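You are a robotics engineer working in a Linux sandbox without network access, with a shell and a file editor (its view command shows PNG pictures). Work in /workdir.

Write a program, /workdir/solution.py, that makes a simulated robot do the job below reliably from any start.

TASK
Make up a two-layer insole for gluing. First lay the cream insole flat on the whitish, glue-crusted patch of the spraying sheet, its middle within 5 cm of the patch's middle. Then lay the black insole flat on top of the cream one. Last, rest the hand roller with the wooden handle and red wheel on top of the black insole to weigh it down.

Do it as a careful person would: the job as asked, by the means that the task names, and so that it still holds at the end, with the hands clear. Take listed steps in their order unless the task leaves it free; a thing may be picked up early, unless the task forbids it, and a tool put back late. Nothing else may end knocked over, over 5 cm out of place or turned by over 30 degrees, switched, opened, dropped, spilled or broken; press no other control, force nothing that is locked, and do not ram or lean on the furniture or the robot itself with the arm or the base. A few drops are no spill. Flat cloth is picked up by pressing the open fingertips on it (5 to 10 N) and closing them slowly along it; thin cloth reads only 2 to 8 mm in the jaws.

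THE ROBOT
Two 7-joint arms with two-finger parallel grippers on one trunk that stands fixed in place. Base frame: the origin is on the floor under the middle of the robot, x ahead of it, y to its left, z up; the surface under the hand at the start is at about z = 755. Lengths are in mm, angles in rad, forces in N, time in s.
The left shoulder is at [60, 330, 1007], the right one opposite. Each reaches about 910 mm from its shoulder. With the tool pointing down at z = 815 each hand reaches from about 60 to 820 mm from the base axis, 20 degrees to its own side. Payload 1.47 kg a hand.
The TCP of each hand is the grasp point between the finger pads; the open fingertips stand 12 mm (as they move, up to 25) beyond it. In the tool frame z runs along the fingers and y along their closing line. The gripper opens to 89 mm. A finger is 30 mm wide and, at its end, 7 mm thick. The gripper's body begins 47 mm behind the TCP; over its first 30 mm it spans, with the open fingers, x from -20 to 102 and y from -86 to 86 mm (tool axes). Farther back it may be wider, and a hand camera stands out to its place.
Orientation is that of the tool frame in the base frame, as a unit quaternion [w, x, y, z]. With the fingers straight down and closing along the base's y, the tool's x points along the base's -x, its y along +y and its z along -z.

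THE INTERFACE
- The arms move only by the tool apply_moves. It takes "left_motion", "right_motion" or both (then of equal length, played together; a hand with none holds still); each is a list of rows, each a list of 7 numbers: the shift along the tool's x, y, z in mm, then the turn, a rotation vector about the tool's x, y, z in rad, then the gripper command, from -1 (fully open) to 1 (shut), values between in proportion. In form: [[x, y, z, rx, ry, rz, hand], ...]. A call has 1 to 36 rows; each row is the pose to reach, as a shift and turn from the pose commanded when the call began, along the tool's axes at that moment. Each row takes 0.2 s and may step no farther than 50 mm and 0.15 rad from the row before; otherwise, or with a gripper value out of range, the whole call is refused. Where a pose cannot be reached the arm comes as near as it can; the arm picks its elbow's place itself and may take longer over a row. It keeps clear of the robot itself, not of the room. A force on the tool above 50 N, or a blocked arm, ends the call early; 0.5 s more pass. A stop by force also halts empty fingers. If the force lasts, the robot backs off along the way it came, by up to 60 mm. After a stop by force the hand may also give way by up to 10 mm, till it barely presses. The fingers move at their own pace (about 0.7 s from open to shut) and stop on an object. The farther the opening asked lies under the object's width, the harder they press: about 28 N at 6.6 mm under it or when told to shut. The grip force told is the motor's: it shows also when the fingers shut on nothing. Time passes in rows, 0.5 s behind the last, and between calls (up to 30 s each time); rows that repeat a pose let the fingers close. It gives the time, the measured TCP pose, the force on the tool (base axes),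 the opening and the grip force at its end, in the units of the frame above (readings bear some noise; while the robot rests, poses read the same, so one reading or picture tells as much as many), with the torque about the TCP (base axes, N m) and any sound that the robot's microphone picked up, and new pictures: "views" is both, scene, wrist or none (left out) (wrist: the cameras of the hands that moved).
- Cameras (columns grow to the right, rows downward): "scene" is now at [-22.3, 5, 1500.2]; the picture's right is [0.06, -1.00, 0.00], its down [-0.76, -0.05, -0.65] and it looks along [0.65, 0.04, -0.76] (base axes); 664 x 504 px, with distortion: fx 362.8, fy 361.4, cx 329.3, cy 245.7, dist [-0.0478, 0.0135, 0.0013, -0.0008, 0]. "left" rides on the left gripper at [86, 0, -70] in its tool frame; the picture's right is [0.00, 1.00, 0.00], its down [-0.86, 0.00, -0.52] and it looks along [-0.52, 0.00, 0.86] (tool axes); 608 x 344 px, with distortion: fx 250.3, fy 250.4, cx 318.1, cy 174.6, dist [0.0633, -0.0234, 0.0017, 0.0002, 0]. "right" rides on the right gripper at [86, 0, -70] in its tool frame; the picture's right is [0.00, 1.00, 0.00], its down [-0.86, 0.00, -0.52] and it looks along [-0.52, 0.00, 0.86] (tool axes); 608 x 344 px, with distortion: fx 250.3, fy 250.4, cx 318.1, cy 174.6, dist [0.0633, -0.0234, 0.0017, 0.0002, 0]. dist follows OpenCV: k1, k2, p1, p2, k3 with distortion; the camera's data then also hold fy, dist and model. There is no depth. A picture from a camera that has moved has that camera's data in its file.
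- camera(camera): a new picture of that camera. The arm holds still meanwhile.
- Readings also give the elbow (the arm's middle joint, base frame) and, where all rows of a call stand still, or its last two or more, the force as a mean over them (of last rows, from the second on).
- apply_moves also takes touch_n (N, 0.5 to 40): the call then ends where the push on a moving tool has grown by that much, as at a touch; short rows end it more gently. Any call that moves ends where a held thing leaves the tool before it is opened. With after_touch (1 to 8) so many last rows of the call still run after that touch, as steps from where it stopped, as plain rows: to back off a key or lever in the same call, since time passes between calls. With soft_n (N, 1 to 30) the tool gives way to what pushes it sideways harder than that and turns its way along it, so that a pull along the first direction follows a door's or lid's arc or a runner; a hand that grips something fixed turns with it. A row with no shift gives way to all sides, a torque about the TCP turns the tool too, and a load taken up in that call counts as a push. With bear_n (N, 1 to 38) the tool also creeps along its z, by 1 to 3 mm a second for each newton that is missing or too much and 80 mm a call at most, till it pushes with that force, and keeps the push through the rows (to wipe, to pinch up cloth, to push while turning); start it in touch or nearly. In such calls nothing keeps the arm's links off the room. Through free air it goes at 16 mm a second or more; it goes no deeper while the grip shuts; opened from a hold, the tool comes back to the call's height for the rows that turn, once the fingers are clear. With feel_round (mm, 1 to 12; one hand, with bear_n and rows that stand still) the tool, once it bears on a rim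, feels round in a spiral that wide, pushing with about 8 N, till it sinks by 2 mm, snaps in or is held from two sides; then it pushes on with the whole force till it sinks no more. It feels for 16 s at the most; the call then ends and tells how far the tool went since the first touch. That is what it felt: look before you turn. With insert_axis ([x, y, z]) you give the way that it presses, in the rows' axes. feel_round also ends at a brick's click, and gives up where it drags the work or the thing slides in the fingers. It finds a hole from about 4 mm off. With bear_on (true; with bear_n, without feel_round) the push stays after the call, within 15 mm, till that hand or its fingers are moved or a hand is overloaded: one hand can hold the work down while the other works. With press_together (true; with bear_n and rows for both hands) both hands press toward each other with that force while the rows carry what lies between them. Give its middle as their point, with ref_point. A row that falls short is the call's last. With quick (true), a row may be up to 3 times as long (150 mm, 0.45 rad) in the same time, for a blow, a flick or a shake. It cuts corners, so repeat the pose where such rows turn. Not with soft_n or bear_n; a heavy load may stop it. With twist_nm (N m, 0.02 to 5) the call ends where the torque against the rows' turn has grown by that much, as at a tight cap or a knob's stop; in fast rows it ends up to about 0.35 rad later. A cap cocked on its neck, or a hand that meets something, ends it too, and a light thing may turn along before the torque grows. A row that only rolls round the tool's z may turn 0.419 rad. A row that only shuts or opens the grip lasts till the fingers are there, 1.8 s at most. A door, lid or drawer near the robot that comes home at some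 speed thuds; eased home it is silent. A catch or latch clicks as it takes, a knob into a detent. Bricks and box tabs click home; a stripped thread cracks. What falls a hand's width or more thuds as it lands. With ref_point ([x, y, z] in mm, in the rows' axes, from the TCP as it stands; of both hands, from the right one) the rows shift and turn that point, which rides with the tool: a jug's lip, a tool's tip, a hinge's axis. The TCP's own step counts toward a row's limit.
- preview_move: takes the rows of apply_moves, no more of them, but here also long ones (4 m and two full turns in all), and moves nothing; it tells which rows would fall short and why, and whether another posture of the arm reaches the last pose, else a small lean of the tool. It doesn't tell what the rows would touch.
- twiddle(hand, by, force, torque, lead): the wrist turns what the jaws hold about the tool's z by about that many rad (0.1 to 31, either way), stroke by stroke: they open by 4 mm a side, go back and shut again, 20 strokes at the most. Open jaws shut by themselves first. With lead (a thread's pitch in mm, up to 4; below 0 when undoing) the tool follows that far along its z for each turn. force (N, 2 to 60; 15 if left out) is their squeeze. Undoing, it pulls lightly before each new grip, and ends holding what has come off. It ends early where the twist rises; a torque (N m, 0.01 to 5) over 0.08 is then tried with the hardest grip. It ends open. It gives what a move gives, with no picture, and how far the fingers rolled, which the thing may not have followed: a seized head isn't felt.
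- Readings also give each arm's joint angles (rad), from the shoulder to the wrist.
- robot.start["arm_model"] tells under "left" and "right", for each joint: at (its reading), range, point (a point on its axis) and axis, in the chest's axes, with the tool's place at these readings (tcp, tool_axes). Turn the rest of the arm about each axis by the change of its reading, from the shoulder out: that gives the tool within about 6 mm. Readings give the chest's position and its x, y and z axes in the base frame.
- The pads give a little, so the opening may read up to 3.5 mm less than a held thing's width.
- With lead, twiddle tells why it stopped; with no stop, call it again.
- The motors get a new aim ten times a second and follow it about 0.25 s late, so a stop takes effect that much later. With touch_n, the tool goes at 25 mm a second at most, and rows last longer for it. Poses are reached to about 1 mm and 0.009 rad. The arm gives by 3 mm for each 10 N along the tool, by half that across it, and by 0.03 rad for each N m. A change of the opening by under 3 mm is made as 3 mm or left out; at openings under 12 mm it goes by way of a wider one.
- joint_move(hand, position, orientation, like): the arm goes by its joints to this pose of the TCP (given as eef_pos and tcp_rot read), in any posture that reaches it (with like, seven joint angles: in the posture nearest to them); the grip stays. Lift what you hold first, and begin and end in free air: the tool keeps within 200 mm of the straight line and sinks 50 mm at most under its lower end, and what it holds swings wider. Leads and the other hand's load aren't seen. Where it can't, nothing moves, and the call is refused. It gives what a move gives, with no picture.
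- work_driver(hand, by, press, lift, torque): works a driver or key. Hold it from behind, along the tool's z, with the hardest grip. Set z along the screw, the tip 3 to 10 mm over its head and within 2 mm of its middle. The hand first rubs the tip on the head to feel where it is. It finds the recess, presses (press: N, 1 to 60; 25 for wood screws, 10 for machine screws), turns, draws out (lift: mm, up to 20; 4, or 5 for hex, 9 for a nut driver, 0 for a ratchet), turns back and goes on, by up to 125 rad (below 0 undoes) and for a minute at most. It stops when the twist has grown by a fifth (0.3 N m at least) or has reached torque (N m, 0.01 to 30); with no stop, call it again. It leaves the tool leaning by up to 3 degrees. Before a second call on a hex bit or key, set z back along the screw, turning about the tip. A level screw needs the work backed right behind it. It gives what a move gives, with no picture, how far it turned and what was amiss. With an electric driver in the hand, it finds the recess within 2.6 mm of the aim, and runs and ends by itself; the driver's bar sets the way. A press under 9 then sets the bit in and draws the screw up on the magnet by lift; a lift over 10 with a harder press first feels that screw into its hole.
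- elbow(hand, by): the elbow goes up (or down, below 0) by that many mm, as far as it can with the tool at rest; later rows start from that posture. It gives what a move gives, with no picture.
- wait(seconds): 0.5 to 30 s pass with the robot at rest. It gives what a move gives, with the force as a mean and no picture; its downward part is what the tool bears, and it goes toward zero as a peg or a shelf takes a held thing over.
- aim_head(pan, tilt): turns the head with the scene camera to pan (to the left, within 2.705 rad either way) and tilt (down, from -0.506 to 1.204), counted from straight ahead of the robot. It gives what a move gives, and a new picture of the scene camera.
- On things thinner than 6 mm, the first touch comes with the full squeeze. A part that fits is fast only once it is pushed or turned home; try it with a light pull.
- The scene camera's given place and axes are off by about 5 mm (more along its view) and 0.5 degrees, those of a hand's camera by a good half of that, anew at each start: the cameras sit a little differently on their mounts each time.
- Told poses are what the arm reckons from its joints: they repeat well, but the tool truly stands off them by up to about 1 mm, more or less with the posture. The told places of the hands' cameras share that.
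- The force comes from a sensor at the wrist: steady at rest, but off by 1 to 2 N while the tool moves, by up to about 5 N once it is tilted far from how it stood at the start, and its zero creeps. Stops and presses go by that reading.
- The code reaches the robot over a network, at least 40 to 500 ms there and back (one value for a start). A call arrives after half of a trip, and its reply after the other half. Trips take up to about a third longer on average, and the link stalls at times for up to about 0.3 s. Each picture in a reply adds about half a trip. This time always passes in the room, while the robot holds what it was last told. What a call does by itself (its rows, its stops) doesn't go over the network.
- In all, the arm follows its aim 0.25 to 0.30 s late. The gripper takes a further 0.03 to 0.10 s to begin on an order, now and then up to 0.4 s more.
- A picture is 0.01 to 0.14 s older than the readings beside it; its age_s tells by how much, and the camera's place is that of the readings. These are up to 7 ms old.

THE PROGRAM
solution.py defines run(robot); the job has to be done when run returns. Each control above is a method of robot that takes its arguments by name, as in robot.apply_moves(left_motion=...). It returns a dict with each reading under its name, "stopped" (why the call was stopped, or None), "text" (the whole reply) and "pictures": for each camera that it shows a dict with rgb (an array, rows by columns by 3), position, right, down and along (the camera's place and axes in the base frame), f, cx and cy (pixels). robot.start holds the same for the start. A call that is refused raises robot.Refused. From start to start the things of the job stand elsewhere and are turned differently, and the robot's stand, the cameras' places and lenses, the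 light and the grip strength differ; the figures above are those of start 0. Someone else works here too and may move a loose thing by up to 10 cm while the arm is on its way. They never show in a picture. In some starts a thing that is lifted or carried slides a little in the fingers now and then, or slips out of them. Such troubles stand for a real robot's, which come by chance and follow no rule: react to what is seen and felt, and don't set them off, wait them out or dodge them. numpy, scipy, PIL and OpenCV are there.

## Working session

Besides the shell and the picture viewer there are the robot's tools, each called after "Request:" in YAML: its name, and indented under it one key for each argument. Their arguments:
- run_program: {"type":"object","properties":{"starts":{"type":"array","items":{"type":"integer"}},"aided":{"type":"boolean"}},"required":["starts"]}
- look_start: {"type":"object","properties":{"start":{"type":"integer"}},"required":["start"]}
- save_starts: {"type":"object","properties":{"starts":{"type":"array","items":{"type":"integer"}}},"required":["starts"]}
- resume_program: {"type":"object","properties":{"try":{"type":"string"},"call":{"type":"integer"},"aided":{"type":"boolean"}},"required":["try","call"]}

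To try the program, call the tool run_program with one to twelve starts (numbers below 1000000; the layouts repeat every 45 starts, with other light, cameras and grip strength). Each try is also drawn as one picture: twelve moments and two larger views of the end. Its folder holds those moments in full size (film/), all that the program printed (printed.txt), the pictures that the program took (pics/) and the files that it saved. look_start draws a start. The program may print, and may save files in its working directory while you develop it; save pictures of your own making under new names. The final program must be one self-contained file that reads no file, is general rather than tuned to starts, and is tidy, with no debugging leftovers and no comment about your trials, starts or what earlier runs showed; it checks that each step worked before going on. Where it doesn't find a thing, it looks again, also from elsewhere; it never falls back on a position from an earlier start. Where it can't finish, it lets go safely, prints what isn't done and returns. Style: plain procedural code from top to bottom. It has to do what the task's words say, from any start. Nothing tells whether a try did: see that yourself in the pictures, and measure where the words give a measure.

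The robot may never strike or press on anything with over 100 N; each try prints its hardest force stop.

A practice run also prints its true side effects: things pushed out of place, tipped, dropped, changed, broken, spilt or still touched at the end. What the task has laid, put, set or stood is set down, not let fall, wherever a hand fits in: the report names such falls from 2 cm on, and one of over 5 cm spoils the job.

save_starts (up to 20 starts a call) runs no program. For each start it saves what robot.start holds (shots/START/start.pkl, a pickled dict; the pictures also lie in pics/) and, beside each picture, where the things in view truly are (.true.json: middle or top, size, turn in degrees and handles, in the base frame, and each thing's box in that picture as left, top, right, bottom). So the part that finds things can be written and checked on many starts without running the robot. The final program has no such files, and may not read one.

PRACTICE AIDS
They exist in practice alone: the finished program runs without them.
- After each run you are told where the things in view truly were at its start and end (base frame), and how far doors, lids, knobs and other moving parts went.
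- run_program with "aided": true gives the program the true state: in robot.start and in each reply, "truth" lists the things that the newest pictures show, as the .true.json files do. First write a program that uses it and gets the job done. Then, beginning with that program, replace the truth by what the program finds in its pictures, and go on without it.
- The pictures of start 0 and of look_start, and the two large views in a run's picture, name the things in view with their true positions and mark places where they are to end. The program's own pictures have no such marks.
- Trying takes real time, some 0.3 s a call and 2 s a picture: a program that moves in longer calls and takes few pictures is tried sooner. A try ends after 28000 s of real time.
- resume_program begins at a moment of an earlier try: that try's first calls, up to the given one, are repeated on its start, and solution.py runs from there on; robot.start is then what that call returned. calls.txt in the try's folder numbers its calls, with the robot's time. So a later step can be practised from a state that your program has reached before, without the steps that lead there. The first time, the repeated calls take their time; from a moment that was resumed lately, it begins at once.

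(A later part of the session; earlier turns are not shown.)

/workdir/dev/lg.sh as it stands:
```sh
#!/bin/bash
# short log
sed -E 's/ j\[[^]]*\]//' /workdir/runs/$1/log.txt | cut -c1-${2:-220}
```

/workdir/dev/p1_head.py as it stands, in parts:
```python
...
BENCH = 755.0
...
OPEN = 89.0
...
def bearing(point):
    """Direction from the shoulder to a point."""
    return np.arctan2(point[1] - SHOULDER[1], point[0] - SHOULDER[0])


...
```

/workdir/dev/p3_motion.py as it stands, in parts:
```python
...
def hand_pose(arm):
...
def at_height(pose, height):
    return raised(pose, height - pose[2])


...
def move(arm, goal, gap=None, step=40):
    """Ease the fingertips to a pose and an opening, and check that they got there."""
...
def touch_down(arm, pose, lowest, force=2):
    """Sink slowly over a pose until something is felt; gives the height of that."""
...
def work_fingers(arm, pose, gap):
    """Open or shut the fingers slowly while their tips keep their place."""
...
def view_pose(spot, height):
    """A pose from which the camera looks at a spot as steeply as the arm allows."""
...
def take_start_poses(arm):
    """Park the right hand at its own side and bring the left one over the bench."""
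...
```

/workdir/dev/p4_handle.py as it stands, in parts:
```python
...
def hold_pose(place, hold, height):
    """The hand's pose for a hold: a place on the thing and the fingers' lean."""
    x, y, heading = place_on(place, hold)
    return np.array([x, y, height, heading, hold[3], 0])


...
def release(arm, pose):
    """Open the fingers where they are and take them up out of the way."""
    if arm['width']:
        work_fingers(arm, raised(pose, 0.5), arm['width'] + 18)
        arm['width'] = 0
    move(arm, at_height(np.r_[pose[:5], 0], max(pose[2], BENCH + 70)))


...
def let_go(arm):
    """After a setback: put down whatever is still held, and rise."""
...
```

View /workdir/dev/m.png

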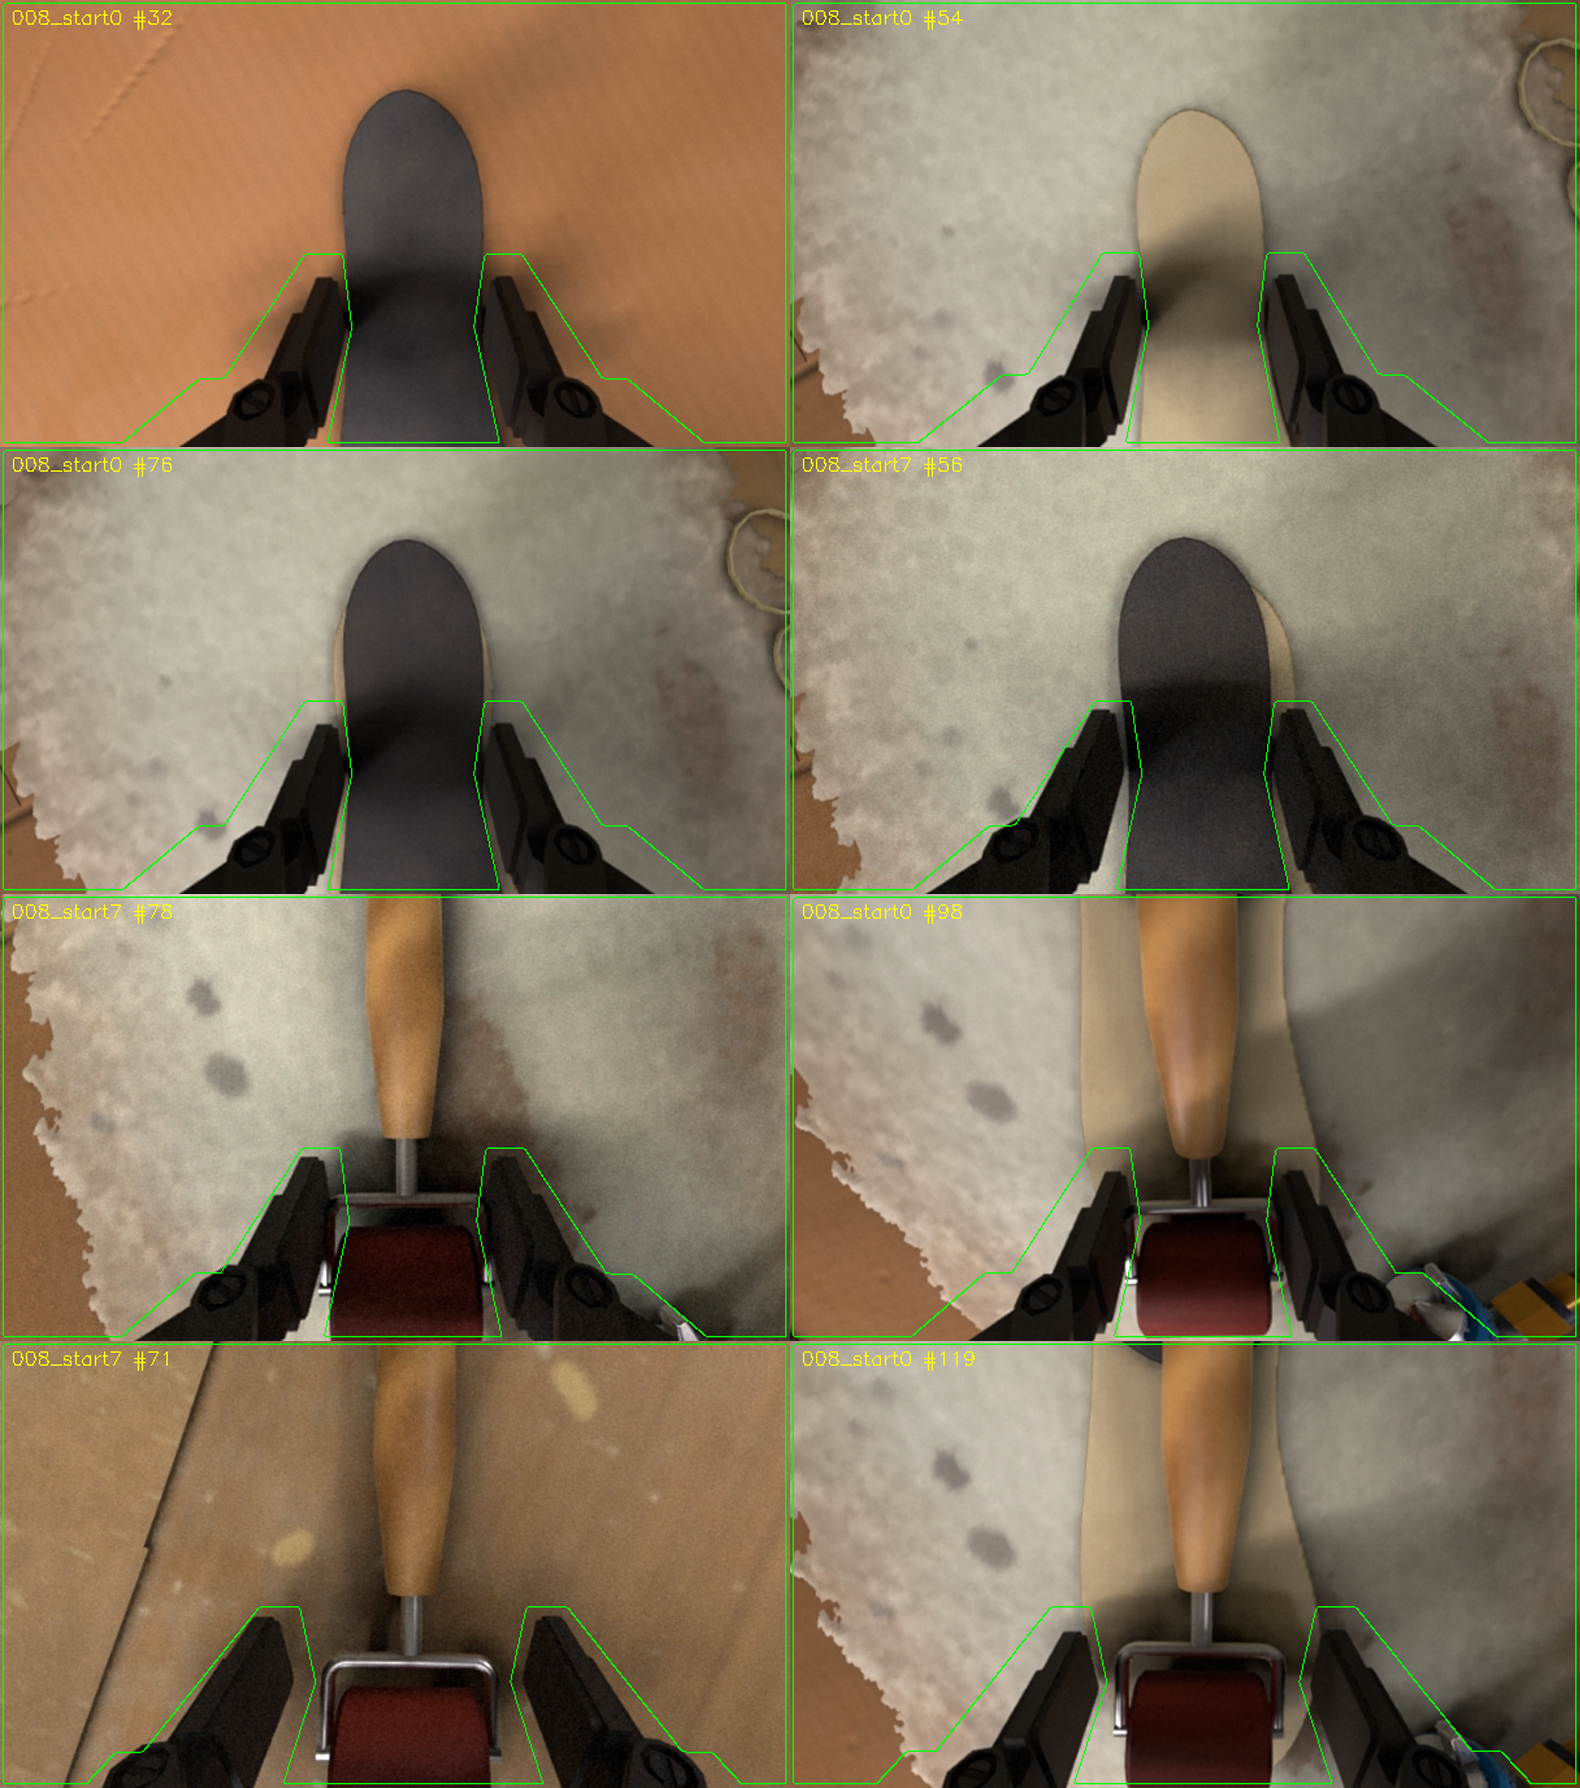

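```bash
cd /workdir; for r in 008_start13 008_start0; do dev/lg.sh $r | sed -E 's/\{roller.*\}//' | grep -B7 -A9 'left the t' | cut -c1-190; echo =====; done; dev/lg.sh 008_start12 | grep -B3 -A3 '!!\|LET_GO' | cut -c1-200; grep -B3 -A1 LET_GO runs/008_start12/log.txt | cut -c1-220
```

```text
   stand_fingers  -> (701.1,492.5,757.0,5.80,0.85,0.00)  
    #69 apply n3 t140 [699.8, 493.8, 778.5] F[0.4, 0.4, 1.7] gap 82.1 0.0N  
    #70 PIC  | cream [820.0, 49.0, 756.0] 2.84 t0 [755.0, 758.0] | black [664.0, 511.0, 758.0] 2.83 t0 [757.0, 760.0] | roller [410.0, -6.0, 763.0] 0.86 t0 [750.0, 777.0]
   confirm black -> (660.5,509.3,2.82) err (-3.5,-1.7,-0.3) q0.98 s0.46
    #71 apply n10 t143 [695.9, 493.9, 782.5] F[-0.7, -0.8, 5.0] gap 57.1 11.8N  
   carry_height  -> 771.00  
    #72 apply n2 t144 [696.3, 495.3, 792.8] F[-0.3, -0.3, 0.4] gap 56.9 11.1N  
    #73 apply n20 t148 [774.3, 268.3, 793.6] F[0.2, 0.2, 0.4] gap 52.1 0.1N stopped in row 15 (left hand): the held thing left the tool; the comma 
  !! carry_over stopped in row 15 (left hand): the held thing left the tool; the commanded pose is now the measured one
LET_GO 
RELEASE  (778.7,266.1,769.1,-0.46,0.84,-0.00)
    #74 apply n10 t151 [777.8, 266.8, 790.7] F[0.0, 0.1, 0.7] gap 82.8 0.0N  
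    #75 apply n4 t152 [778.0, 266.0, 846.0] F[-0.2, -0.1, 0.5] gap 82.8 0.1N  
LOOK  (778.8,265.5) 300
    #76 apply n12 t155 [710.0, 272.1, 950.0] F[-0.4, -0.3, 0.5] gap 88.8 0.1N  
    #77 PIC  | cream [820.0, 49.0, 756.0] 2.84 t0 [755.0, 758.0] | black [729.0, 314.0, 758.0] 2.81 t0 [757.0, 760.0] | roller [410.0, -6.0, 763.0] 0.86 t0 [750.0, 777.0]
   detect black -> (730.8,309.4,2.79) err (1.8,-4.6,-1.1) 
   confirm cream -> (820.4,50.1,2.85) err (0.4,1.1,0.2) q0.95 s0.89
--
    #87 apply n2 t172 [767.0, 292.7, 776.2] F[0.2, -0.2, 1.8] gap 82.1 0.2N  
    #88 PIC  | cream [820.0, 49.0, 756.0] 2.84 t0 [755.0, 758.0] | black [729.0, 314.0, 758.0] 2.81 t0 [757.0, 760.0] | roller [410.0, -6.0, 763.0] 0.86 t0 [750.0, 777.0]
   confirm black -> (725.8,312.7,2.79) err (-3.2,-1.3,-0.9) q0.96 s0.44
    #89 apply n10 t175 [764.2, 296.4, 781.5] F[-1.0, 0.6, 4.8] gap 57.1 12.0N  
   carry_height  -> 771.00  
    #90 apply n3 t176 [762.2, 295.8, 794.0] F[0.2, -0.6, 0.4] gap 57.1 10.7N  
    #91 apply n13 t180 [820.8, 138.9, 795.1] F[-0.2, -0.2, 0.3] gap 57.1 10.9N  
    #92 apply n8 t182 [837.9, 93.1, 796.1] F[-0.2, -0.8, 0.5] gap 52.1 0.1N stopped in row 4 (left hand): the held thing left the tool; the comman 
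  !! carry_over stopped in row 4 (left hand): the held thing left the tool; the commanded pose is now the measured one
LET_GO 
RELEASE  (840.1,92.1,771.2,-0.45,0.74,0.00)
    #93 apply n10 t185 [841.3, 91.3, 792.7] F[0.0, -0.5, 0.6] gap 82.8 0.1N  
    #94 apply n4 t186 [841.2, 91.7, 846.4] F[0.0, -0.2, 0.6] gap 82.8 0.1N  
LOOK  (840.1,92.2) 300
    #95 apply n10 t189 [778.5, 111.4, 950.5] F[-0.3, -0.2, 0.5] gap 88.8 0.0N  
    #96 PIC  | cream [820.0, 49.0, 756.0] 2.84 t0 [755.0, 758.0] | black [789.0, 136.0, 758.0] 2.79 t2 [754.0, 763.0] | roller [410.0, -6.0, 763.0] 0.86 t0 [750.0, 777.0]
   detect black -> (790.1,131.9,2.79) err (1.1,-4.1,0.1) 
   confirm cream -> (819.9,47.8,2.84) err (-0.1,-1.2,-0.3) q0.95 s0.66
=====
    #172 apply n3 t398 [842.7, 94.0, 776.3] F[-0.4, -0.5, 0.1] gap 82.1 0.1N  
    #173 PIC  | cream [641.0, 140.0, 756.0] 2.90 t0 [755.0, 758.0] | black [805.0, 104.0, 759.0] 3.00 t1 [755.0, 762.0] | roller [473.0, 199.0, 767.0] 2.84 t3 [750.0, 785.0]
   confirm black -> (799.3,104.5,3.00) err (-5.7,0.5,-0.2) q0.89 s0.44
    #174 apply n10 t403 [840.2, 96.2, 781.4] F[-0.6, -0.1, 2.9] gap 56.5 11.3N  
   carry_height  -> 771.00  
    #175 apply n2 t404 [839.0, 96.4, 793.6] F[-0.4, -0.2, -0.5] gap 56.5 11.6N  
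    #176 apply n20 t410 [751.6, 348.2, 795.7] F[-0.2, -0.2, -0.3] gap 56.9 11.8N  
    #177 apply n13 t412 [699.8, 500.1, 796.4] F[-0.7, 0.1, -0.6] gap 51.5 0.2N stopped in row 11 (left hand): the held thing left the tool; the comma 
  !! carry_over stopped in row 11 (left hand): the held thing left the tool; the commanded pose is now the measured one
LET_GO 
RELEASE  (701.9,499.0,771.5,-0.47,0.74,-0.00)
    #178 apply n10 t416 [703.2, 498.0, 792.9] F[-0.2, -0.1, -0.2] gap 83.2 0.1N  
    #179 apply n4 t417 [703.0, 499.1, 846.0] F[-0.3, 0.0, -0.1] gap 83.2 0.1N  
LOOK  (701.9,499.7) 300
    #180 apply n16 t422 [633.4, 481.4, 950.3] F[-0.6, -0.1, -0.4] gap 88.9 0.2N  
    #181 PIC  | cream [641.0, 140.0, 756.0] 2.90 t0 [755.0, 758.0] | black [678.0, 484.0, 758.0] 2.83 t0 [757.0, 760.0] | roller [473.0, 199.0, 767.0] 2.84 t3 [750.0, 785.0]
   detect black -> (675.5,482.2,2.84) err (-2.5,-1.8,0.5) 
OPEN_STEP 
--
   stand_fingers  -> (410.6,217.1,750.0,5.97,0.50,0.00)  
    #222 apply n2 t503 [416.0, 215.1, 774.4] F[0.1, 0.1, 0.0] gap 82.1 0.0N  
    #223 PIC  | cream [642.0, 140.0, 756.0] 2.90 t0 [755.0, 758.0] | black [678.0, 484.0, 758.0] 2.83 t0 [757.0, 760.0] | roller [472.0, 196.0, 767.0] 2.83 t3 [750.0, 785.0]
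   confirm roller -> (471.0,197.2,2.84) err (-1.0,1.2,0.7) q0.70 s0.75
    #224 apply n12 t508 [413.6, 215.8, 780.2] F[0.5, -0.5, -0.3] gap 58.3 27.0N  
   carry_height  -> 774.00  
    #225 apply n3 t510 [414.8, 214.6, 800.6] F[0.6, -1.0, 0.1] gap 52.6 13.0N  
    #226 apply n5 t511 [417.5, 215.2, 799.6] F[-0.4, -0.3, -0.5] gap 44.3 0.1N stopped in row 1 (left hand): the held thing left the tool; the comman 
  !! carry_over stopped in row 1 (left hand): the held thing left the tool; the commanded pose is now the measured one
LET_GO 
RELEASE  (414.6,216.0,773.6,-0.30,0.49,-0.00)
    #227 apply n10 t514 [419.5, 214.5, 795.7] F[-0.1, 0.1, -0.2] gap 76.7 0.0N  
    #228 apply n4 t516 [419.3, 214.5, 847.3] F[-0.3, -0.2, -0.1] gap 76.7 0.1N  
LOOK  (414.2,216.0) 300
    #229 apply n8 t518 [379.9, 226.7, 957.6] F[0.0, -0.2, -0.2] gap 88.9 0.2N  
    #230 PIC  | cream [643.0, 143.0, 756.0] 2.84 t0 [755.0, 758.0] | black [678.0, 484.0, 758.0] 2.83 t0 [757.0, 760.0] | roller [472.0, 218.0, 767.0] 3.07 t3 [750.0, 784.0]
   detect roller -> (468.5,220.9,3.08) err (-3.5,2.9,0.6) 
OPEN_STEP 
--
   stand_fingers  -> (714.7,468.4,756.9,5.82,0.50,0.00)  
    #262 apply n3 t585 [720.3, 466.2, 777.7] F[0.2, -0.1, 0.0] gap 82.1 0.0N  
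    #263 PIC  | cream [774.0, 101.0, 756.0] 2.84 t0 [755.0, 758.0] | black [678.0, 484.0, 758.0] 2.83 t0 [757.0, 760.0] | roller [472.0, 218.0, 767.0] 3.07 t3 [750.0, 784.0]
   confirm black -> (674.5,484.7,2.84) err (-3.5,0.7,0.6) q0.98 s0.46
    #264 apply n10 t589 [717.6, 466.6, 783.3] F[-1.1, -0.2, 3.8] gap 56.5 13.9N  
   carry_height  -> 771.00  
    #265 apply n2 t591 [718.2, 466.8, 793.9] F[-0.6, 0.0, -0.5] gap 56.5 12.0N  
    #266 apply n16 t594 [760.9, 296.1, 794.1] F[-0.5, 0.5, -0.6] gap 52.9 0.0N stopped in row 11 (left hand): the held thing left the tool; the comma 
  !! carry_over stopped in row 11 (left hand): the held thing left the tool; the commanded pose is now the measured one
LET_GO 
RELEASE  (757.6,297.8,769.4,-0.46,0.49,0.00)
    #267 apply n10 t597 [763.5, 295.0, 790.0] F[-0.2, 0.0, -0.2] gap 83.2 0.1N  
    #268 apply n4 t598 [762.5, 295.3, 844.9] F[-0.3, -0.1, -0.4] gap 83.2 0.0N  
LOOK  (757.0,298.1) 300
    #269 apply n12 t602 [691.3, 299.8, 951.6] F[0.2, 0.0, -0.3] gap 88.9 0.2N  
    #270 PIC  | cream [774.0, 101.0, 756.0] 2.84 t0 [755.0, 758.0] | black [713.0, 342.0, 758.0] 2.79 t0 [757.0, 760.0] | roller [472.0, 218.0, 767.0] 3.07 t3 [750.0, 784.0]
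   detect black -> (709.6,339.8,2.80) err (-3.4,-2.2,0.1) 
   confirm cream -> (771.5,103.4,2.85) err (-2.5,2.4,0.0) q0.95 s0.91
=====
    #102 apply n24 t215 [396.7, 300.5, 845.4] F[1.4, 0.1, -0.7] gap 81.5 0.0N  
    #103 PIC  | cream [772.0, 104.0, 756.0] 2.84 t0 [755.0, 758.0] | black [771.0, 104.0, 759.0] 2.83 t0 [758.0, 761.0] | roller [367.0, 221.0, 764.0] 1.34 t0 [750.0, 777.0]
   confirm roller -> None  q0.09 s1.00
  !! carry_over it is not where it was seen
LET_GO 
RELEASE  (393.2,305.2,825.0,-0.94,0.50,-0.00)
    #104 apply n2 t217 [396.9, 300.4, 845.6] F[1.4, 0.1, -0.7] gap 81.5 0.1N  
LOOK  (393.4,305.1) 300
--
    #126 apply n4 t265 [730.1, 117.0, 847.8] F[2.0, 1.1, -0.7] gap 76.9 0.0N  
LOOK  (784.9,95.3,2.77) 300
    #127 apply n7 t267 [718.9, 116.3, 936.7] F[2.0, 0.3, -1.0] gap 88.7 0.0N  
  !! look the hand fell short of its pose
LET_GO 
RELEASE  (713.1,118.2,918.1,-0.32,0.56,-0.00)
    #128 apply n2 t268 [719.3, 116.2, 937.2] F[1.7, 0.4, -0.5] gap 88.7 0.1N  
OPEN_STEP {roller:(784.9,95.3,2.77) black:(772.2,104.6,2.83) cream:(773.4,102.8,2.83)} {goal:(774.5,101.1,2.83) cream:(684.6,247.5) black:(656.3,533.3) roller:(469.5,198.8)}
    #103 PIC  | cream [772.0, 104.0, 756.0] 2.84 t0 [755.0, 758.0] | black [771.0, 104.0, 759.0] 2.83 t0 [758.0, 761.0] | roller [367.0, 221.0, 764.0] 1.34 t0 [750.0, 777.0]
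   confirm roller -> None  q0.09 s1.00
  !! carry_over it is not where it was seen
LET_GO 
RELEASE  (393.2,305.2,825.0,-0.94,0.50,-0.00)
--
LOOK  (784.9,95.3,2.77) 300
    #127 apply n7 t267 [718.9, 116.3, 936.7] F[2.0, 0.3, -1.0] gap 88.7 0.0N j[0.103, 1.225, 1.332, 0.525, 1.778, -1.218, -2.822]  
  !! look the hand fell short of its pose
LET_GO 
RELEASE  (713.1,118.2,918.1,-0.32,0.56,-0.00)
```

```bash
cd /workdir; for r in 008_start12 008_start7; do grep -E '^(LOOK|CARRY|SET|DRAG)|apply|joint' runs/$r/log.txt | sed -E 's/\{roller.*\}//; s/ F\[[^]]*\] gap [0-9.]+ [0-9.]+N//; s/stopped.*//' | awk '/^[A-Z]/{if(last)print last; print; last=""; n=0; next} {n++; if(n==1)print; else last=$0}' | head -52 | cut -c1-150; echo; done
```

```text
    #1 apply n0 t4 [413.6, 427.2, 1062.8] j[-1.141, -0.522, 0.677, 2.129, 0.319, 1.44, 2.564]  
    #2 joint n0 t8 [632.1, 329.8, 1050.8] j[-0.127, -0.051, 0.126, 2.07, 0.01, 0.581, -0.007]  
LOOK  (852.9,84.7) 400
    #3 apply n16 t12 [788.1, 104.0, 1050.0] j[0.164, 0.66, 0.223, 1.103, -0.188, 0.853, 0.091]  
LOOK  (728.7,536.9) 400
    #5 apply n26 t23 [664.6, 518.6, 1050.7] j[-0.29, 0.154, -0.014, 1.826, 0.019, 0.623, -0.021]  
LOOK  (411.0,138.2) 400
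    #7 apply n29 t34 [352.6, 169.1, 1050.6] j[0.19, -0.981, 0.248, 2.721, 0.344, 0.873, -0.262]  
LOOK  (694.2,277.8,3.16) 400
    #9 apply n18 t40 [630.0, 282.3, 1052.0] j[-0.166, -0.049, 0.244, 2.059, 0.033, 0.597, -0.024]  
LOOK  (852.9,84.7) 400
    #11 apply n13 t44 [787.9, 104.3, 1049.2] j[0.129, 0.668, 0.286, 1.096, -0.248, 0.864, 0.113]  
LOOK  (862.2,54.2) 440
    #13 apply n4 t46 [778.0, 83.7, 1088.7] j[0.133, 0.607, 0.311, 1.122, -0.23, 0.836, 0.108]  
CARRY_OVER   cream (774.5,101.1,2.83) (-40.0,3.00,2.98,0.50)
    #15 apply n16 t50 [740.1, 274.8, 846.9] j[-0.143, 0.6, 0.229, 1.792, -0.253, 0.271, 0.099]  
    #29 apply n7 t72 [814.0, 84.5, 797.2] j[0.119, 1.087, 0.3, 1.094, -0.29, 0.501, -0.054]  
SET_DOWN  cream (774.5,101.1,2.83) (-40.0,3.00,2.98,0.50)
    #30 apply n2 t73 [814.1, 84.6, 797.2] j[0.115, 1.091, 0.309, 1.084, -0.284, 0.513, -0.059]  
    #34 apply n4 t81 [816.2, 83.7, 846.5] j[0.117, 1.016, 0.314, 1.077, -0.269, 0.588, -0.065]  
LOOK  (774.5,101.1,2.83) 300
    #35 apply n10 t84 [709.7, 122.4, 950.3] j[0.045, 0.424, 0.29, 1.768, -0.23, 0.431, 0.152]  
DRAG_NEARER   black
    #37 apply n29 t90 [865.0, 576.3, 852.8] j[-0.337, 1.091, 0.058, 1.066, -0.113, 0.188, 0.059]  
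    #42 apply n4 t101 [769.9, 547.5, 851.4] j[-0.325, 0.744, 0.012, 1.714, -0.117, -0.11, 0.094]  
LOOK  (776.9,549.6) 300
    #43 apply n10 t104 [711.8, 530.1, 950.5] j[-0.387, 0.408, 0.096, 1.775, -0.072, 0.419, 0.047]  
DRAG_NEARER   black
    #45 apply n11 t108 [808.8, 549.9, 852.5] j[-0.3, 0.853, 0.003, 1.513, -0.112, -0.026, 0.11]  
    #50 apply n4 t118 [711.4, 521.7, 851.6] j[-0.264, 0.585, -0.047, 2.009, -0.11, -0.25, 0.113]  
LOOK  (718.4,523.9) 300
    #51 apply n10 t121 [656.4, 505.3, 951.0] j[-0.387, 0.225, 0.103, 2.026, -0.044, 0.361, 0.037]  
CARRY_OVER   black (773.4,102.8,2.83) (-43.0,3.30,2.98,0.50)
    #53 apply n25 t128 [720.4, 578.9, 845.3] j[-0.01, 0.991, -0.382, 1.031, -0.204, 1.122, 1.585]  
    #68 apply n14 t159 [816.0, 85.0, 795.7] j[0.031, 1.134, 0.463, 1.059, -0.511, 0.546, 0.047]  
SET_DOWN  black (773.4,102.8,2.83) (-43.0,3.30,2.98,0.50)
    #69 apply n2 t160 [815.8, 85.0, 795.5] j[0.03, 1.134, 0.463, 1.061, -0.511, 0.545, 0.047]  
    #77 apply n4 t172 [822.2, 86.2, 845.0] j[0.002, 1.105, 0.538, 0.986, -0.457, 0.672, -0.12]  
LOOK  (773.4,102.8,2.83) 300
    #78 apply n11 t175 [709.0, 122.3, 950.7] j[-0.124, 0.456, 0.487, 1.754, -0.426, 0.468, 0.288]  
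CARRY_OVER   black (773.4,102.8,2.83) (-43.0,3.30,2.98,0.62)
    #80 apply n11 t179 [819.0, 89.4, 845.6] j[-0.065, 1.035, 0.534, 1.199, -0.468, 0.426, -0.093]  
    #94 apply n2 t197 [814.0, 86.2, 795.4] j[0.014, 1.079, 0.405, 1.225, -0.515, 0.307, 0.091]  
SET_DOWN  black (773.4,102.8,2.83) (-43.0,3.30,2.98,0.62)
    #95 apply n2 t198 [813.3, 87.0, 795.3] j[0.01, 1.075, 0.405, 1.234, -0.518, 0.3, 0.087]  
    #99 apply n4 t206 [816.9, 84.7, 845.9] j[0.0, 0.998, 0.44, 1.227, -0.48, 0.387, 0.061]  
LOOK  (773.4,102.8,2.83) 300
    #100 apply n10 t209 [710.0, 122.3, 951.2] j[-0.087, 0.452, 0.447, 1.747, -0.393, 0.469, 0.264]  
CARRY_OVER   roller (784.9,95.3,2.77) (62.0,0.00,3.14,0.50)
    #102 apply n24 t215 [396.7, 300.5, 845.4] j[-0.815, -0.449, 0.749, 2.815, 1.201, 0.791, -1.967]  
    #104 apply n2 t217 [396.9, 300.4, 845.6] j[-0.815, -0.449, 0.749, 2.813, 1.201, 0.791, -1.967]  
LOOK  (393.4,305.1) 300

    #1 apply n0 t4 [429.9, 439.0, 1060.5] j[-0.689, -0.339, 0.339, 2.093, 0.113, 1.372, 2.749]  
    #2 joint n0 t8 [632.8, 329.6, 1051.0] j[-0.192, -0.047, 0.19, 2.063, 0.01, 0.588, -0.005]  
LOOK  (852.9,84.7) 400
    #3 apply n16 t12 [787.3, 104.3, 1051.9] j[0.131, 0.66, 0.278, 1.103, -0.223, 0.86, 0.103]  
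LOOK  (728.7,536.9) 400
    #5 apply n26 t23 [664.8, 517.7, 1049.9] j[-0.339, 0.15, 0.038, 1.836, 0.002, 0.611, -0.007]  
LOOK  (411.0,138.2) 400
    #7 apply n29 t35 [352.1, 169.3, 1051.1] j[0.152, -0.997, 0.279, 2.723, 0.386, 0.88, -0.291]  
LOOK  (700.4,331.1,3.16) 400
    #9 apply n20 t41 [633.5, 329.4, 1049.7] j[-0.278, -0.044, 0.274, 2.061, 0.028, 0.588, -0.021]  
LOOK  (852.9,84.7) 400
    #11 apply n16 t45 [787.6, 105.0, 1050.9] j[0.094, 0.67, 0.339, 1.101, -0.279, 0.866, 0.133]  
LOOK  (866.5,109.0) 440
    #13 apply n4 t47 [788.9, 130.4, 1090.2] j[0.058, 0.613, 0.339, 1.101, -0.26, 0.878, 0.112]  
CARRY_OVER   cream (776.2,152.8,2.90) (-40.0,3.00,2.98,0.50)
    #15 apply n16 t52 [744.8, 328.1, 846.1] j[-0.286, 0.621, 0.3, 1.775, -0.232, 0.283, -0.016]  
    #29 apply n7 t76 [817.4, 139.6, 796.4] j[0.04, 1.035, 0.293, 1.189, -0.279, 0.464, -0.054]  
SET_DOWN  cream (776.2,152.8,2.90) (-40.0,3.00,2.98,0.50)
    #30 apply n2 t77 [817.4, 138.4, 796.6] j[0.035, 1.037, 0.3, 1.19, -0.276, 0.459, -0.058]  
    #34 apply n4 t84 [819.9, 137.8, 846.5] j[0.042, 0.963, 0.302, 1.166, -0.258, 0.557, -0.052]  
LOOK  (776.2,152.8,2.90) 300
    #35 apply n10 t87 [710.6, 169.6, 950.8] j[-0.012, 0.386, 0.276, 1.817, -0.223, 0.422, 0.148]  
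CARRY_OVER   black (775.1,154.8,2.96) (-43.0,3.30,2.98,0.50)
    #37 apply n25 t93 [654.7, 367.8, 898.0] j[0.288, 0.368, -0.251, 1.883, -0.559, 0.745, 1.511]  
    #53 apply n13 t131 [819.3, 142.2, 794.7] j[-0.072, 1.086, 0.476, 1.164, -0.611, 0.51, 0.194]  
SET_DOWN  black (775.1,154.8,2.96) (-43.0,3.30,2.98,0.50)
    #54 apply n2 t132 [820.0, 142.2, 794.5] j[-0.07, 1.089, 0.478, 1.157, -0.611, 0.513, 0.19]  
    #58 apply n4 t140 [822.0, 142.2, 845.0] j[-0.079, 1.012, 0.504, 1.152, -0.565, 0.595, 0.159]  
LOOK  (775.1,154.8,2.96) 300
    #59 apply n9 t142 [712.1, 169.5, 951.4] j[-0.278, 0.445, 0.576, 1.789, -0.471, 0.475, 0.314]  
CARRY_OVER   roller (790.5,151.0,2.91) (62.0,0.00,3.14,0.50)
    #61 apply n27 t149 [395.5, 204.9, 846.0] j[-1.885, 0.625, 1.887, 2.84, -0.368, 0.351, -0.885]  
    #75 apply n18 t176 [732.9, 164.9, 800.8] j[0.552, 0.745, -0.314, 1.714, 0.618, 0.243, -0.422]  
SET_DOWN  roller (790.5,151.0,2.91) (62.0,0.00,3.14,0.50)
    #76 apply n2 t177 [733.1, 164.2, 801.0] j[0.555, 0.747, -0.321, 1.707, 0.613, 0.257, -0.414]  
    #80 apply n4 t184 [735.0, 163.5, 847.2] j[0.593, 0.668, -0.382, 1.707, 0.546, 0.344, -0.356]  
LOOK  (790.5,151.0,2.91) 300
    #81 apply n6 t186 [723.0, 167.6, 950.0] j[0.674, 0.457, -0.482, 1.759, 0.424, 0.449, -0.288]  
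LOOK  (852.9,84.7) 400
    #83 apply n7 t190 [789.0, 104.7, 1051.2] j[0.571, 0.696, -0.456, 1.08, 0.374, 0.888, -0.168]  
LOOK  (728.7,536.9) 400
    #85 apply n26 t199 [662.8, 516.8, 1049.3] j[0.468, 0.209, -0.827, 1.836, 0.272, 0.634, -0.182]  
LOOK  (411.0,138.2) 400
    #87 apply n29 t208 [352.5, 169.1, 1051.7] j[0.733, -0.97, -0.18, 2.724, -0.265, 0.852, 0.215]  
LOOK  (706.8,265.1) 400
    #89 apply n18 t214 [639.7, 271.8, 1049.6] j[0.677, -0.016, -0.578, 2.03, -0.002, 0.59, -0.002]  
LOOK  (885.9,412.9) 400
    #91 apply n13 t220 [817.7, 407.2, 1051.2] j[0.232, 0.71, -0.564, 1.094, 0.468, 0.895, -0.213]  
LOOK  (276.1,-6.59) 400
    #93 apply n21 t227 [530.0, 227.2, 1051.7] j[0.639, -0.389, -0.428, 2.358, -0.056, 0.611, -0.209]  
    #94 apply n21 t232 [238.8, 50.8, 1051.3] j[0.944, -0.967, 0.047, 2.737, 0.061, 0.834, -0.047]  
LOOK  (788.4,727.9) 400
```

```bash
cd /workdir; sed -E 's/\{roller.*\}//; s/ F\[[^]]*\] gap [0-9.]+ [0-9.]+N//; s/stopped.*//' runs/008_start12/log.txt | sed -n '/#53 /,$p' | cut -c1-190 | grep -v 'touch_down\|detect' | awk 'NR<42 || NR>75'
```

```text
    #53 apply n25 t128 [720.4, 578.9, 845.3] j[-0.01, 0.991, -0.382, 1.031, -0.204, 1.122, 1.585]  
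    #54 PIC  | cream [772.0, 103.0, 756.0] 2.83 t0 [755.0, 758.0] | black [731.0, 528.0, 758.0] -1.26 t0 [757.0, 760.0] | roller [429.0, 255.0, 763.0] 2.22 t0 [750.0, 777.0]
   confirm black -> (730.5,531.3,5.02) err (-0.5,3.3,-0.2) q0.99 s0.62
    #55 apply n3 t129 [719.2, 578.0, 805.3] j[-0.009, 1.038, -0.38, 1.063, -0.202, 1.052, 1.613]  
    #56 PIC  | cream [772.0, 103.0, 756.0] 2.83 t0 [755.0, 758.0] | black [731.0, 528.0, 758.0] -1.26 t0 [757.0, 760.0] | roller [429.0, 255.0, 763.0] 2.22 t0 [750.0, 777.0]
   confirm black -> (730.5,531.4,5.02) err (-0.5,3.4,-0.2) q0.99 s0.53
    #57 apply n3 t131 [718.4, 579.9, 789.7] j[0.009, 1.009, -0.394, 1.183, -0.211, 0.911, 1.669]  
    #58 apply n15 t133 [718.9, 578.8, 780.5] j[0.012, 1.021, -0.396, 1.194, -0.211, 0.887, 1.681] 
    #59 apply n4 t134 [720.7, 579.9, 788.8] j[-0.047, 1.145, -0.363, 0.894, -0.182, 1.166, 1.571]  
    #60 apply n14 t137 [721.1, 579.6, 780.2] j[-0.045, 1.166, -0.367, 0.883, -0.183, 1.161, 1.58] 
    #61 apply n2 t138 [721.0, 579.8, 784.1] j[-0.044, 1.159, -0.368, 0.885, -0.183, 1.166, 1.576]  
   stand_fingers  -> (720.5,573.4,756.9,8.0,0.50,0.00)  
    #62 apply n3 t139 [719.6, 578.5, 777.6] j[-0.016, 1.096, -0.379, 1.038, -0.194, 1.031, 1.628]  
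    #63 PIC  | cream [772.0, 103.0, 756.0] 2.83 t0 [755.0, 758.0] | black [731.0, 528.0, 758.0] -1.26 t0 [757.0, 760.0] | roller [429.0, 255.0, 763.0] 2.22 t0 [750.0, 777.0]
   confirm black -> (730.8,531.0,5.02) err (-0.2,3.0,-0.3) q0.99 s0.47
    #64 apply n10 t143 [720.5, 577.0, 783.2] j[-0.014, 1.082, -0.379, 1.047, -0.192, 1.03, 1.625]  
   carry_height  -> 771.00  
    #65 apply n2 t144 [719.4, 577.1, 792.5] j[-0.009, 1.061, -0.382, 1.058, -0.194, 1.038, 1.621]  
    #66 apply n24 t150 [750.8, 428.9, 793.9] j[0.016, 0.759, -0.157, 1.634, -0.456, 0.354, 0.948]  
    #67 apply n24 t155 [779.5, 279.6, 796.8] j[-0.436, 0.929, 0.585, 1.525, -0.475, 0.382, -0.22]  
    #68 apply n14 t159 [816.0, 85.0, 795.7] j[0.031, 1.134, 0.463, 1.059, -0.511, 0.546, 0.047]  
SET_DOWN  black (773.4,102.8,2.83) (-43.0,3.30,2.98,0.50)
    #69 apply n2 t160 [815.8, 85.0, 795.5] j[0.03, 1.134, 0.463, 1.061, -0.511, 0.545, 0.047]  
    #70 apply n15 t162 [817.4, 85.5, 784.2] j[0.037, 1.161, 0.456, 1.044, -0.511, 0.534, 0.044] 
    #71 PIC  | cream [772.0, 103.0, 756.0] 2.83 t0 [755.0, 758.0] | black [771.0, 106.0, 759.0] 2.83 t0 [758.0, 761.0] | roller [429.0, 255.0, 763.0] 2.22 t0 [750.0, 777.0]
   confirm black -> (769.4,96.8,2.93) err (-1.6,-9.2,5.9) q0.76 s0.28
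    #72 apply n2 t164 [816.4, 85.0, 793.3] j[0.044, 1.141, 0.449, 1.044, -0.51, 0.557, 0.056]  
    #73 apply n3 t165 [819.5, 86.3, 792.7] j[-0.002, 1.178, 0.527, 1.009, -0.49, 0.579, -0.11]  
    #74 apply n14 t167 [820.6, 87.5, 784.3] j[0.003, 1.196, 0.517, 1.004, -0.494, 0.562, -0.108] 
    #75 PIC  | cream [772.0, 103.0, 756.0] 2.83 t0 [755.0, 758.0] | black [776.0, 112.0, 759.0] 2.74 t0 [758.0, 761.0] | roller [429.0, 255.0, 763.0] 2.22 t0 [750.0, 777.0]
   confirm black -> (774.3,103.9,2.83) err (-1.7,-8.1,5.3) q0.72 s0.28
RELEASE  (817.1,88.9,759.5,-0.57,0.50,0.00)
    #76 apply n10 t170 [822.1, 85.2, 780.0] j[0.017, 1.216, 0.515, 0.967, -0.49, 0.579, -0.113]  
    #77 apply n4 t172 [822.2, 86.2, 845.0] j[0.002, 1.105, 0.538, 0.986, -0.457, 0.672, -0.12]  
LOOK  (773.4,102.8,2.83) 300
    #78 apply n11 t175 [709.0, 122.3, 950.7] j[-0.124, 0.456, 0.487, 1.754, -0.426, 0.468, 0.288]  
    #79 PIC  | cream [772.0, 103.0, 756.0] 2.83 t0 [755.0, 758.0] | black [776.0, 111.0, 759.0] 2.74 t0 [758.0, 761.0] | roller [429.0, 255.0, 763.0] 2.22 t0 [750.0, 777.0]
   confirm black -> (777.6,111.1,2.74) err (1.6,0.1,-0.2) q0.98 s1.00
   confirm cream -> None  q0.94 s0.29
OPEN_STEP 
CARRY_OVER   black (773.4,102.8,2.83) (-43.0,3.30,2.98,0.62)
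CARRY_OVER   roller (784.9,95.3,2.77) (62.0,0.00,3.14,0.50)
    #102 apply n24 t215 [396.7, 300.5, 845.4] j[-0.815, -0.449, 0.749, 2.815, 1.201, 0.791, -1.967]  
    #103 PIC  | cream [772.0, 104.0, 756.0] 2.84 t0 [755.0, 758.0] | black [771.0, 104.0, 759.0] 2.83 t0 [758.0, 761.0] | roller [367.0, 221.0, 764.0] 1.34 t0 [750.0, 777.0]
   confirm roller -> None  q0.09 s1.00
  !! carry_over it is not where it was seen
LET_GO 
RELEASE  (393.2,305.2,825.0,-0.94,0.50,-0.00)
    #104 apply n2 t217 [396.9, 300.4, 845.6] j[-0.815, -0.449, 0.749, 2.813, 1.201, 0.791, -1.967]  
LOOK  (393.4,305.1) 300
    #105 apply n17 t221 [369.9, 306.6, 961.6] j[-0.82, -1.152, 0.742, 2.765, 0.876, 1.183, -0.703]  
    #106 PIC  | cream [772.0, 104.0, 756.0] 2.84 t0 [755.0, 758.0] | black [771.0, 104.0, 759.0] 2.83 t0 [758.0, 761.0] | roller [367.0, 221.0, 764.0] 1.34 t0 [750.0, 777.0]
OPEN_STEP 
CARRY_OVER   roller (784.9,95.3,2.77) (62.0,0.00,3.14,0.62)
    #107 apply n27 t228 [381.2, 279.0, 846.3] j[-0.702, -0.099, 0.515, 2.564, 0.714, 1.07, -2.457]  
    #108 PIC  | cream [772.0, 104.0, 756.0] 2.84 t0 [755.0, 758.0] | black [771.0, 104.0, 759.0] 2.83 t0 [758.0, 761.0] | roller [367.0, 221.0, 764.0] 1.34 t0 [750.0, 777.0]
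   confirm roller -> (368.0,219.4,1.34) err (1.0,-1.6,-0.0) q0.86 s1.00
    #109 apply n3 t229 [381.2, 275.9, 805.3] j[-0.681, 0.04, 0.525, 2.578, 0.714, 0.927, -2.505]  
    #110 PIC  | cream [772.0, 104.0, 756.0] 2.84 t0 [755.0, 758.0] | black [771.0, 104.0, 759.0] 2.83 t0 [758.0, 761.0] | roller [367.0, 221.0, 764.0] 1.34 t0 [750.0, 777.0]
   confirm roller -> (368.2,222.1,1.34) err (1.2,1.1,-0.0) q0.79 s1.00
    #111 apply n3 t231 [383.5, 279.4, 790.1] j[-0.67, 0.133, 0.513, 2.534, 0.634, 0.909, -2.428]  
    #112 apply n15 t234 [382.1, 278.0, 774.1] j[-0.658, 0.183, 0.511, 2.539, 0.627, 0.852, -2.431] 
    #113 apply n4 t235 [380.4, 280.2, 789.9] j[-0.695, 0.066, 0.527, 2.616, 0.791, 0.848, -2.634]  
    #114 apply n15 t238 [379.4, 278.9, 774.1] j[-0.686, 0.126, 0.525, 2.616, 0.796, 0.792, -2.655] 
    #115 apply n2 t239 [379.2, 279.2, 777.4] j[-0.686, 0.11, 0.525, 2.62, 0.798, 0.805, -2.653]  
   stand_fingers  -> (382.2,282.5,750.1,4.49,0.62,-0.00)  
    #116 apply n2 t240 [382.0, 279.5, 775.2] j[-0.668, 0.152, 0.515, 2.573, 0.696, 0.826, -2.531]  
    #117 PIC  | cream [772.0, 104.0, 756.0] 2.84 t0 [755.0, 758.0] | black [771.0, 104.0, 759.0] 2.83 t0 [758.0, 761.0] | roller [367.0, 221.0, 764.0] 1.34 t0 [750.0, 777.0]
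   confirm roller -> (368.5,222.4,1.35) err (1.5,1.4,0.1) q0.75 s0.78
    #118 apply n12 t244 [382.4, 281.7, 780.2] j[-0.674, 0.134, 0.51, 2.573, 0.703, 0.843, -2.532]  
   carry_height  -> 774.00  
    #119 apply n3 t245 [383.0, 283.8, 800.6] j[-0.681, 0.063, 0.504, 2.569, 0.696, 0.916, -2.51]  
    #120 apply n26 t251 [467.7, 196.8, 800.5] j[0.112, 0.148, 0.211, 2.417, 3.014, 0.042, -3.077]  
    #121 apply n19 t256 [727.8, 118.7, 801.4] j[0.04, 1.052, 0.63, 1.084, 2.267, -0.586, -2.686]  
SET_DOWN  roller (784.9,95.3,2.77) (62.0,0.00,3.14,0.62)
    #122 apply n2 t257 [726.4, 118.3, 800.4] j[0.04, 1.047, 0.625, 1.094, 2.267, -0.581, -2.679]  
    #123 apply n17 t259 [727.1, 117.1, 790.9] j[0.049, 1.056, 0.609, 1.107, 2.253, -0.553, -2.644] 
    #124 PIC  | cream [772.0, 104.0, 756.0] 2.84 t0 [755.0, 758.0] | black [771.0, 104.0, 759.0] 2.83 t0 [758.0, 761.0] | roller [785.0, 96.0, 774.0] 2.79 t0 [761.0, 788.0]
   confirm roller -> (787.0,97.0,2.78) err (2.0,1.0,-0.6) q0.85 s0.74
RELEASE  (727.2,117.8,764.7,5.91,0.62,0.00)
    #125 apply n10 t263 [729.2, 116.7, 787.5] j[0.044, 1.093, 0.641, 1.056, 2.248, -0.585, -2.684]  
    #126 apply n4 t265 [730.1, 117.0, 847.8] j[0.021, 1.056, 0.74, 0.976, 2.257, -0.728, -2.747]  
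LOOK  (784.9,95.3,2.77) 300
    #127 apply n7 t267 [718.9, 116.3, 936.7] j[0.103, 1.225, 1.332, 0.525, 1.778, -1.218, -2.822]  
  !! look the hand fell short of its pose
LET_GO 
RELEASE  (713.1,118.2,918.1,-0.32,0.56,-0.00)
    #128 apply n2 t268 [719.3, 116.2, 937.2] j[0.105, 1.225, 1.328, 0.525, 1.78, -1.215, -2.822]  
OPEN_STEP 
```

```bash
cd /workdir/dev; cat > e6.py <<'E'
def truth_of(arm,name):
    r=arm['robot'].camera(camera='left')
    for t in r.get('truth',[]):
        if t['name'].startswith(name): return t
def tp(t): return np.r_[t['centre'][:2],np.radians(t['yaw'])]
def sh(arm,tag):
    t=truth_of(arm,'hand roller'); r=arm['reply']
    print(f' {tag}:t{t["tilt"]} z{t["foot_top_z"][0]-hand_pose(arm)[2]:.0f} g{r["left_finger_gap"]}/{r["left_grip_force"]:.0f}',end='')
def run(robot):
    arm={'robot':robot,'reply':robot.start,'gap':OPEN,'width':0}
    take_start_poses(arm)
    move(arm,view_pose(np.array([400.,200]),300),OPEN)
    for s,lean,w,cl,way in ((62,0.5,61,47,1),(62,0.5,61,0,1),(32,0.5,19,0,1),(68,0.5,61,0,1),(28,0.5,19,0,1),(62,0.5,61,0,0),(30,0.5,19,0,0),(68,0.5,61,0,0)):
      try:
        print('\nGRIP',s,lean,cl,'to butt' if way else 'to wheel',end='')
        c=tp(truth_of(arm,'hand roller'))
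        if np.cos(c[2]+np.pi*way-bearing(c))<-0.6: continue
        hold=(s,0,np.pi*way,lean)
        for k in range(2):
            move(arm,hold_pose(c,hold,BENCH+70),82); c=tp(truth_of(arm,'hand roller'))
        pose=hold_pose(c,hold,BENCH+70); move(arm,pose); move(arm,at_height(pose,BENCH+10))
        h=touch_down(arm,pose,735); pose=at_height(pose,h+4); move(arm,pose)
        arm['width']=w-2
        work_fingers(arm,pose,cl); sh(arm,'closed')
        move(arm,at_height(pose,BENCH+30),step=25); sh(arm,'up')
        move(arm,np.r_[600,150,BENCH+30,-0.3,lean,0],step=25); sh(arm,'far')
        robot.wait(seconds=5); sh(arm,'wait')
        end=np.r_[420,150,BENCH+30,-0.4-(1.5 if s==28 else 0),lean,0]
        move(arm,end,step=25); sh(arm,'back')
        end[2]=touch_down(arm,end,735,3); arm['width']=64; release(arm,end)
      except Setback as e:
        print(' SETBACK',e,end=''); let_go(arm)
E
cat p1_head.py p2_vision.py p3_motion.py p4_handle.py e6.py > ../solution.py
```

```text
(no output)
```

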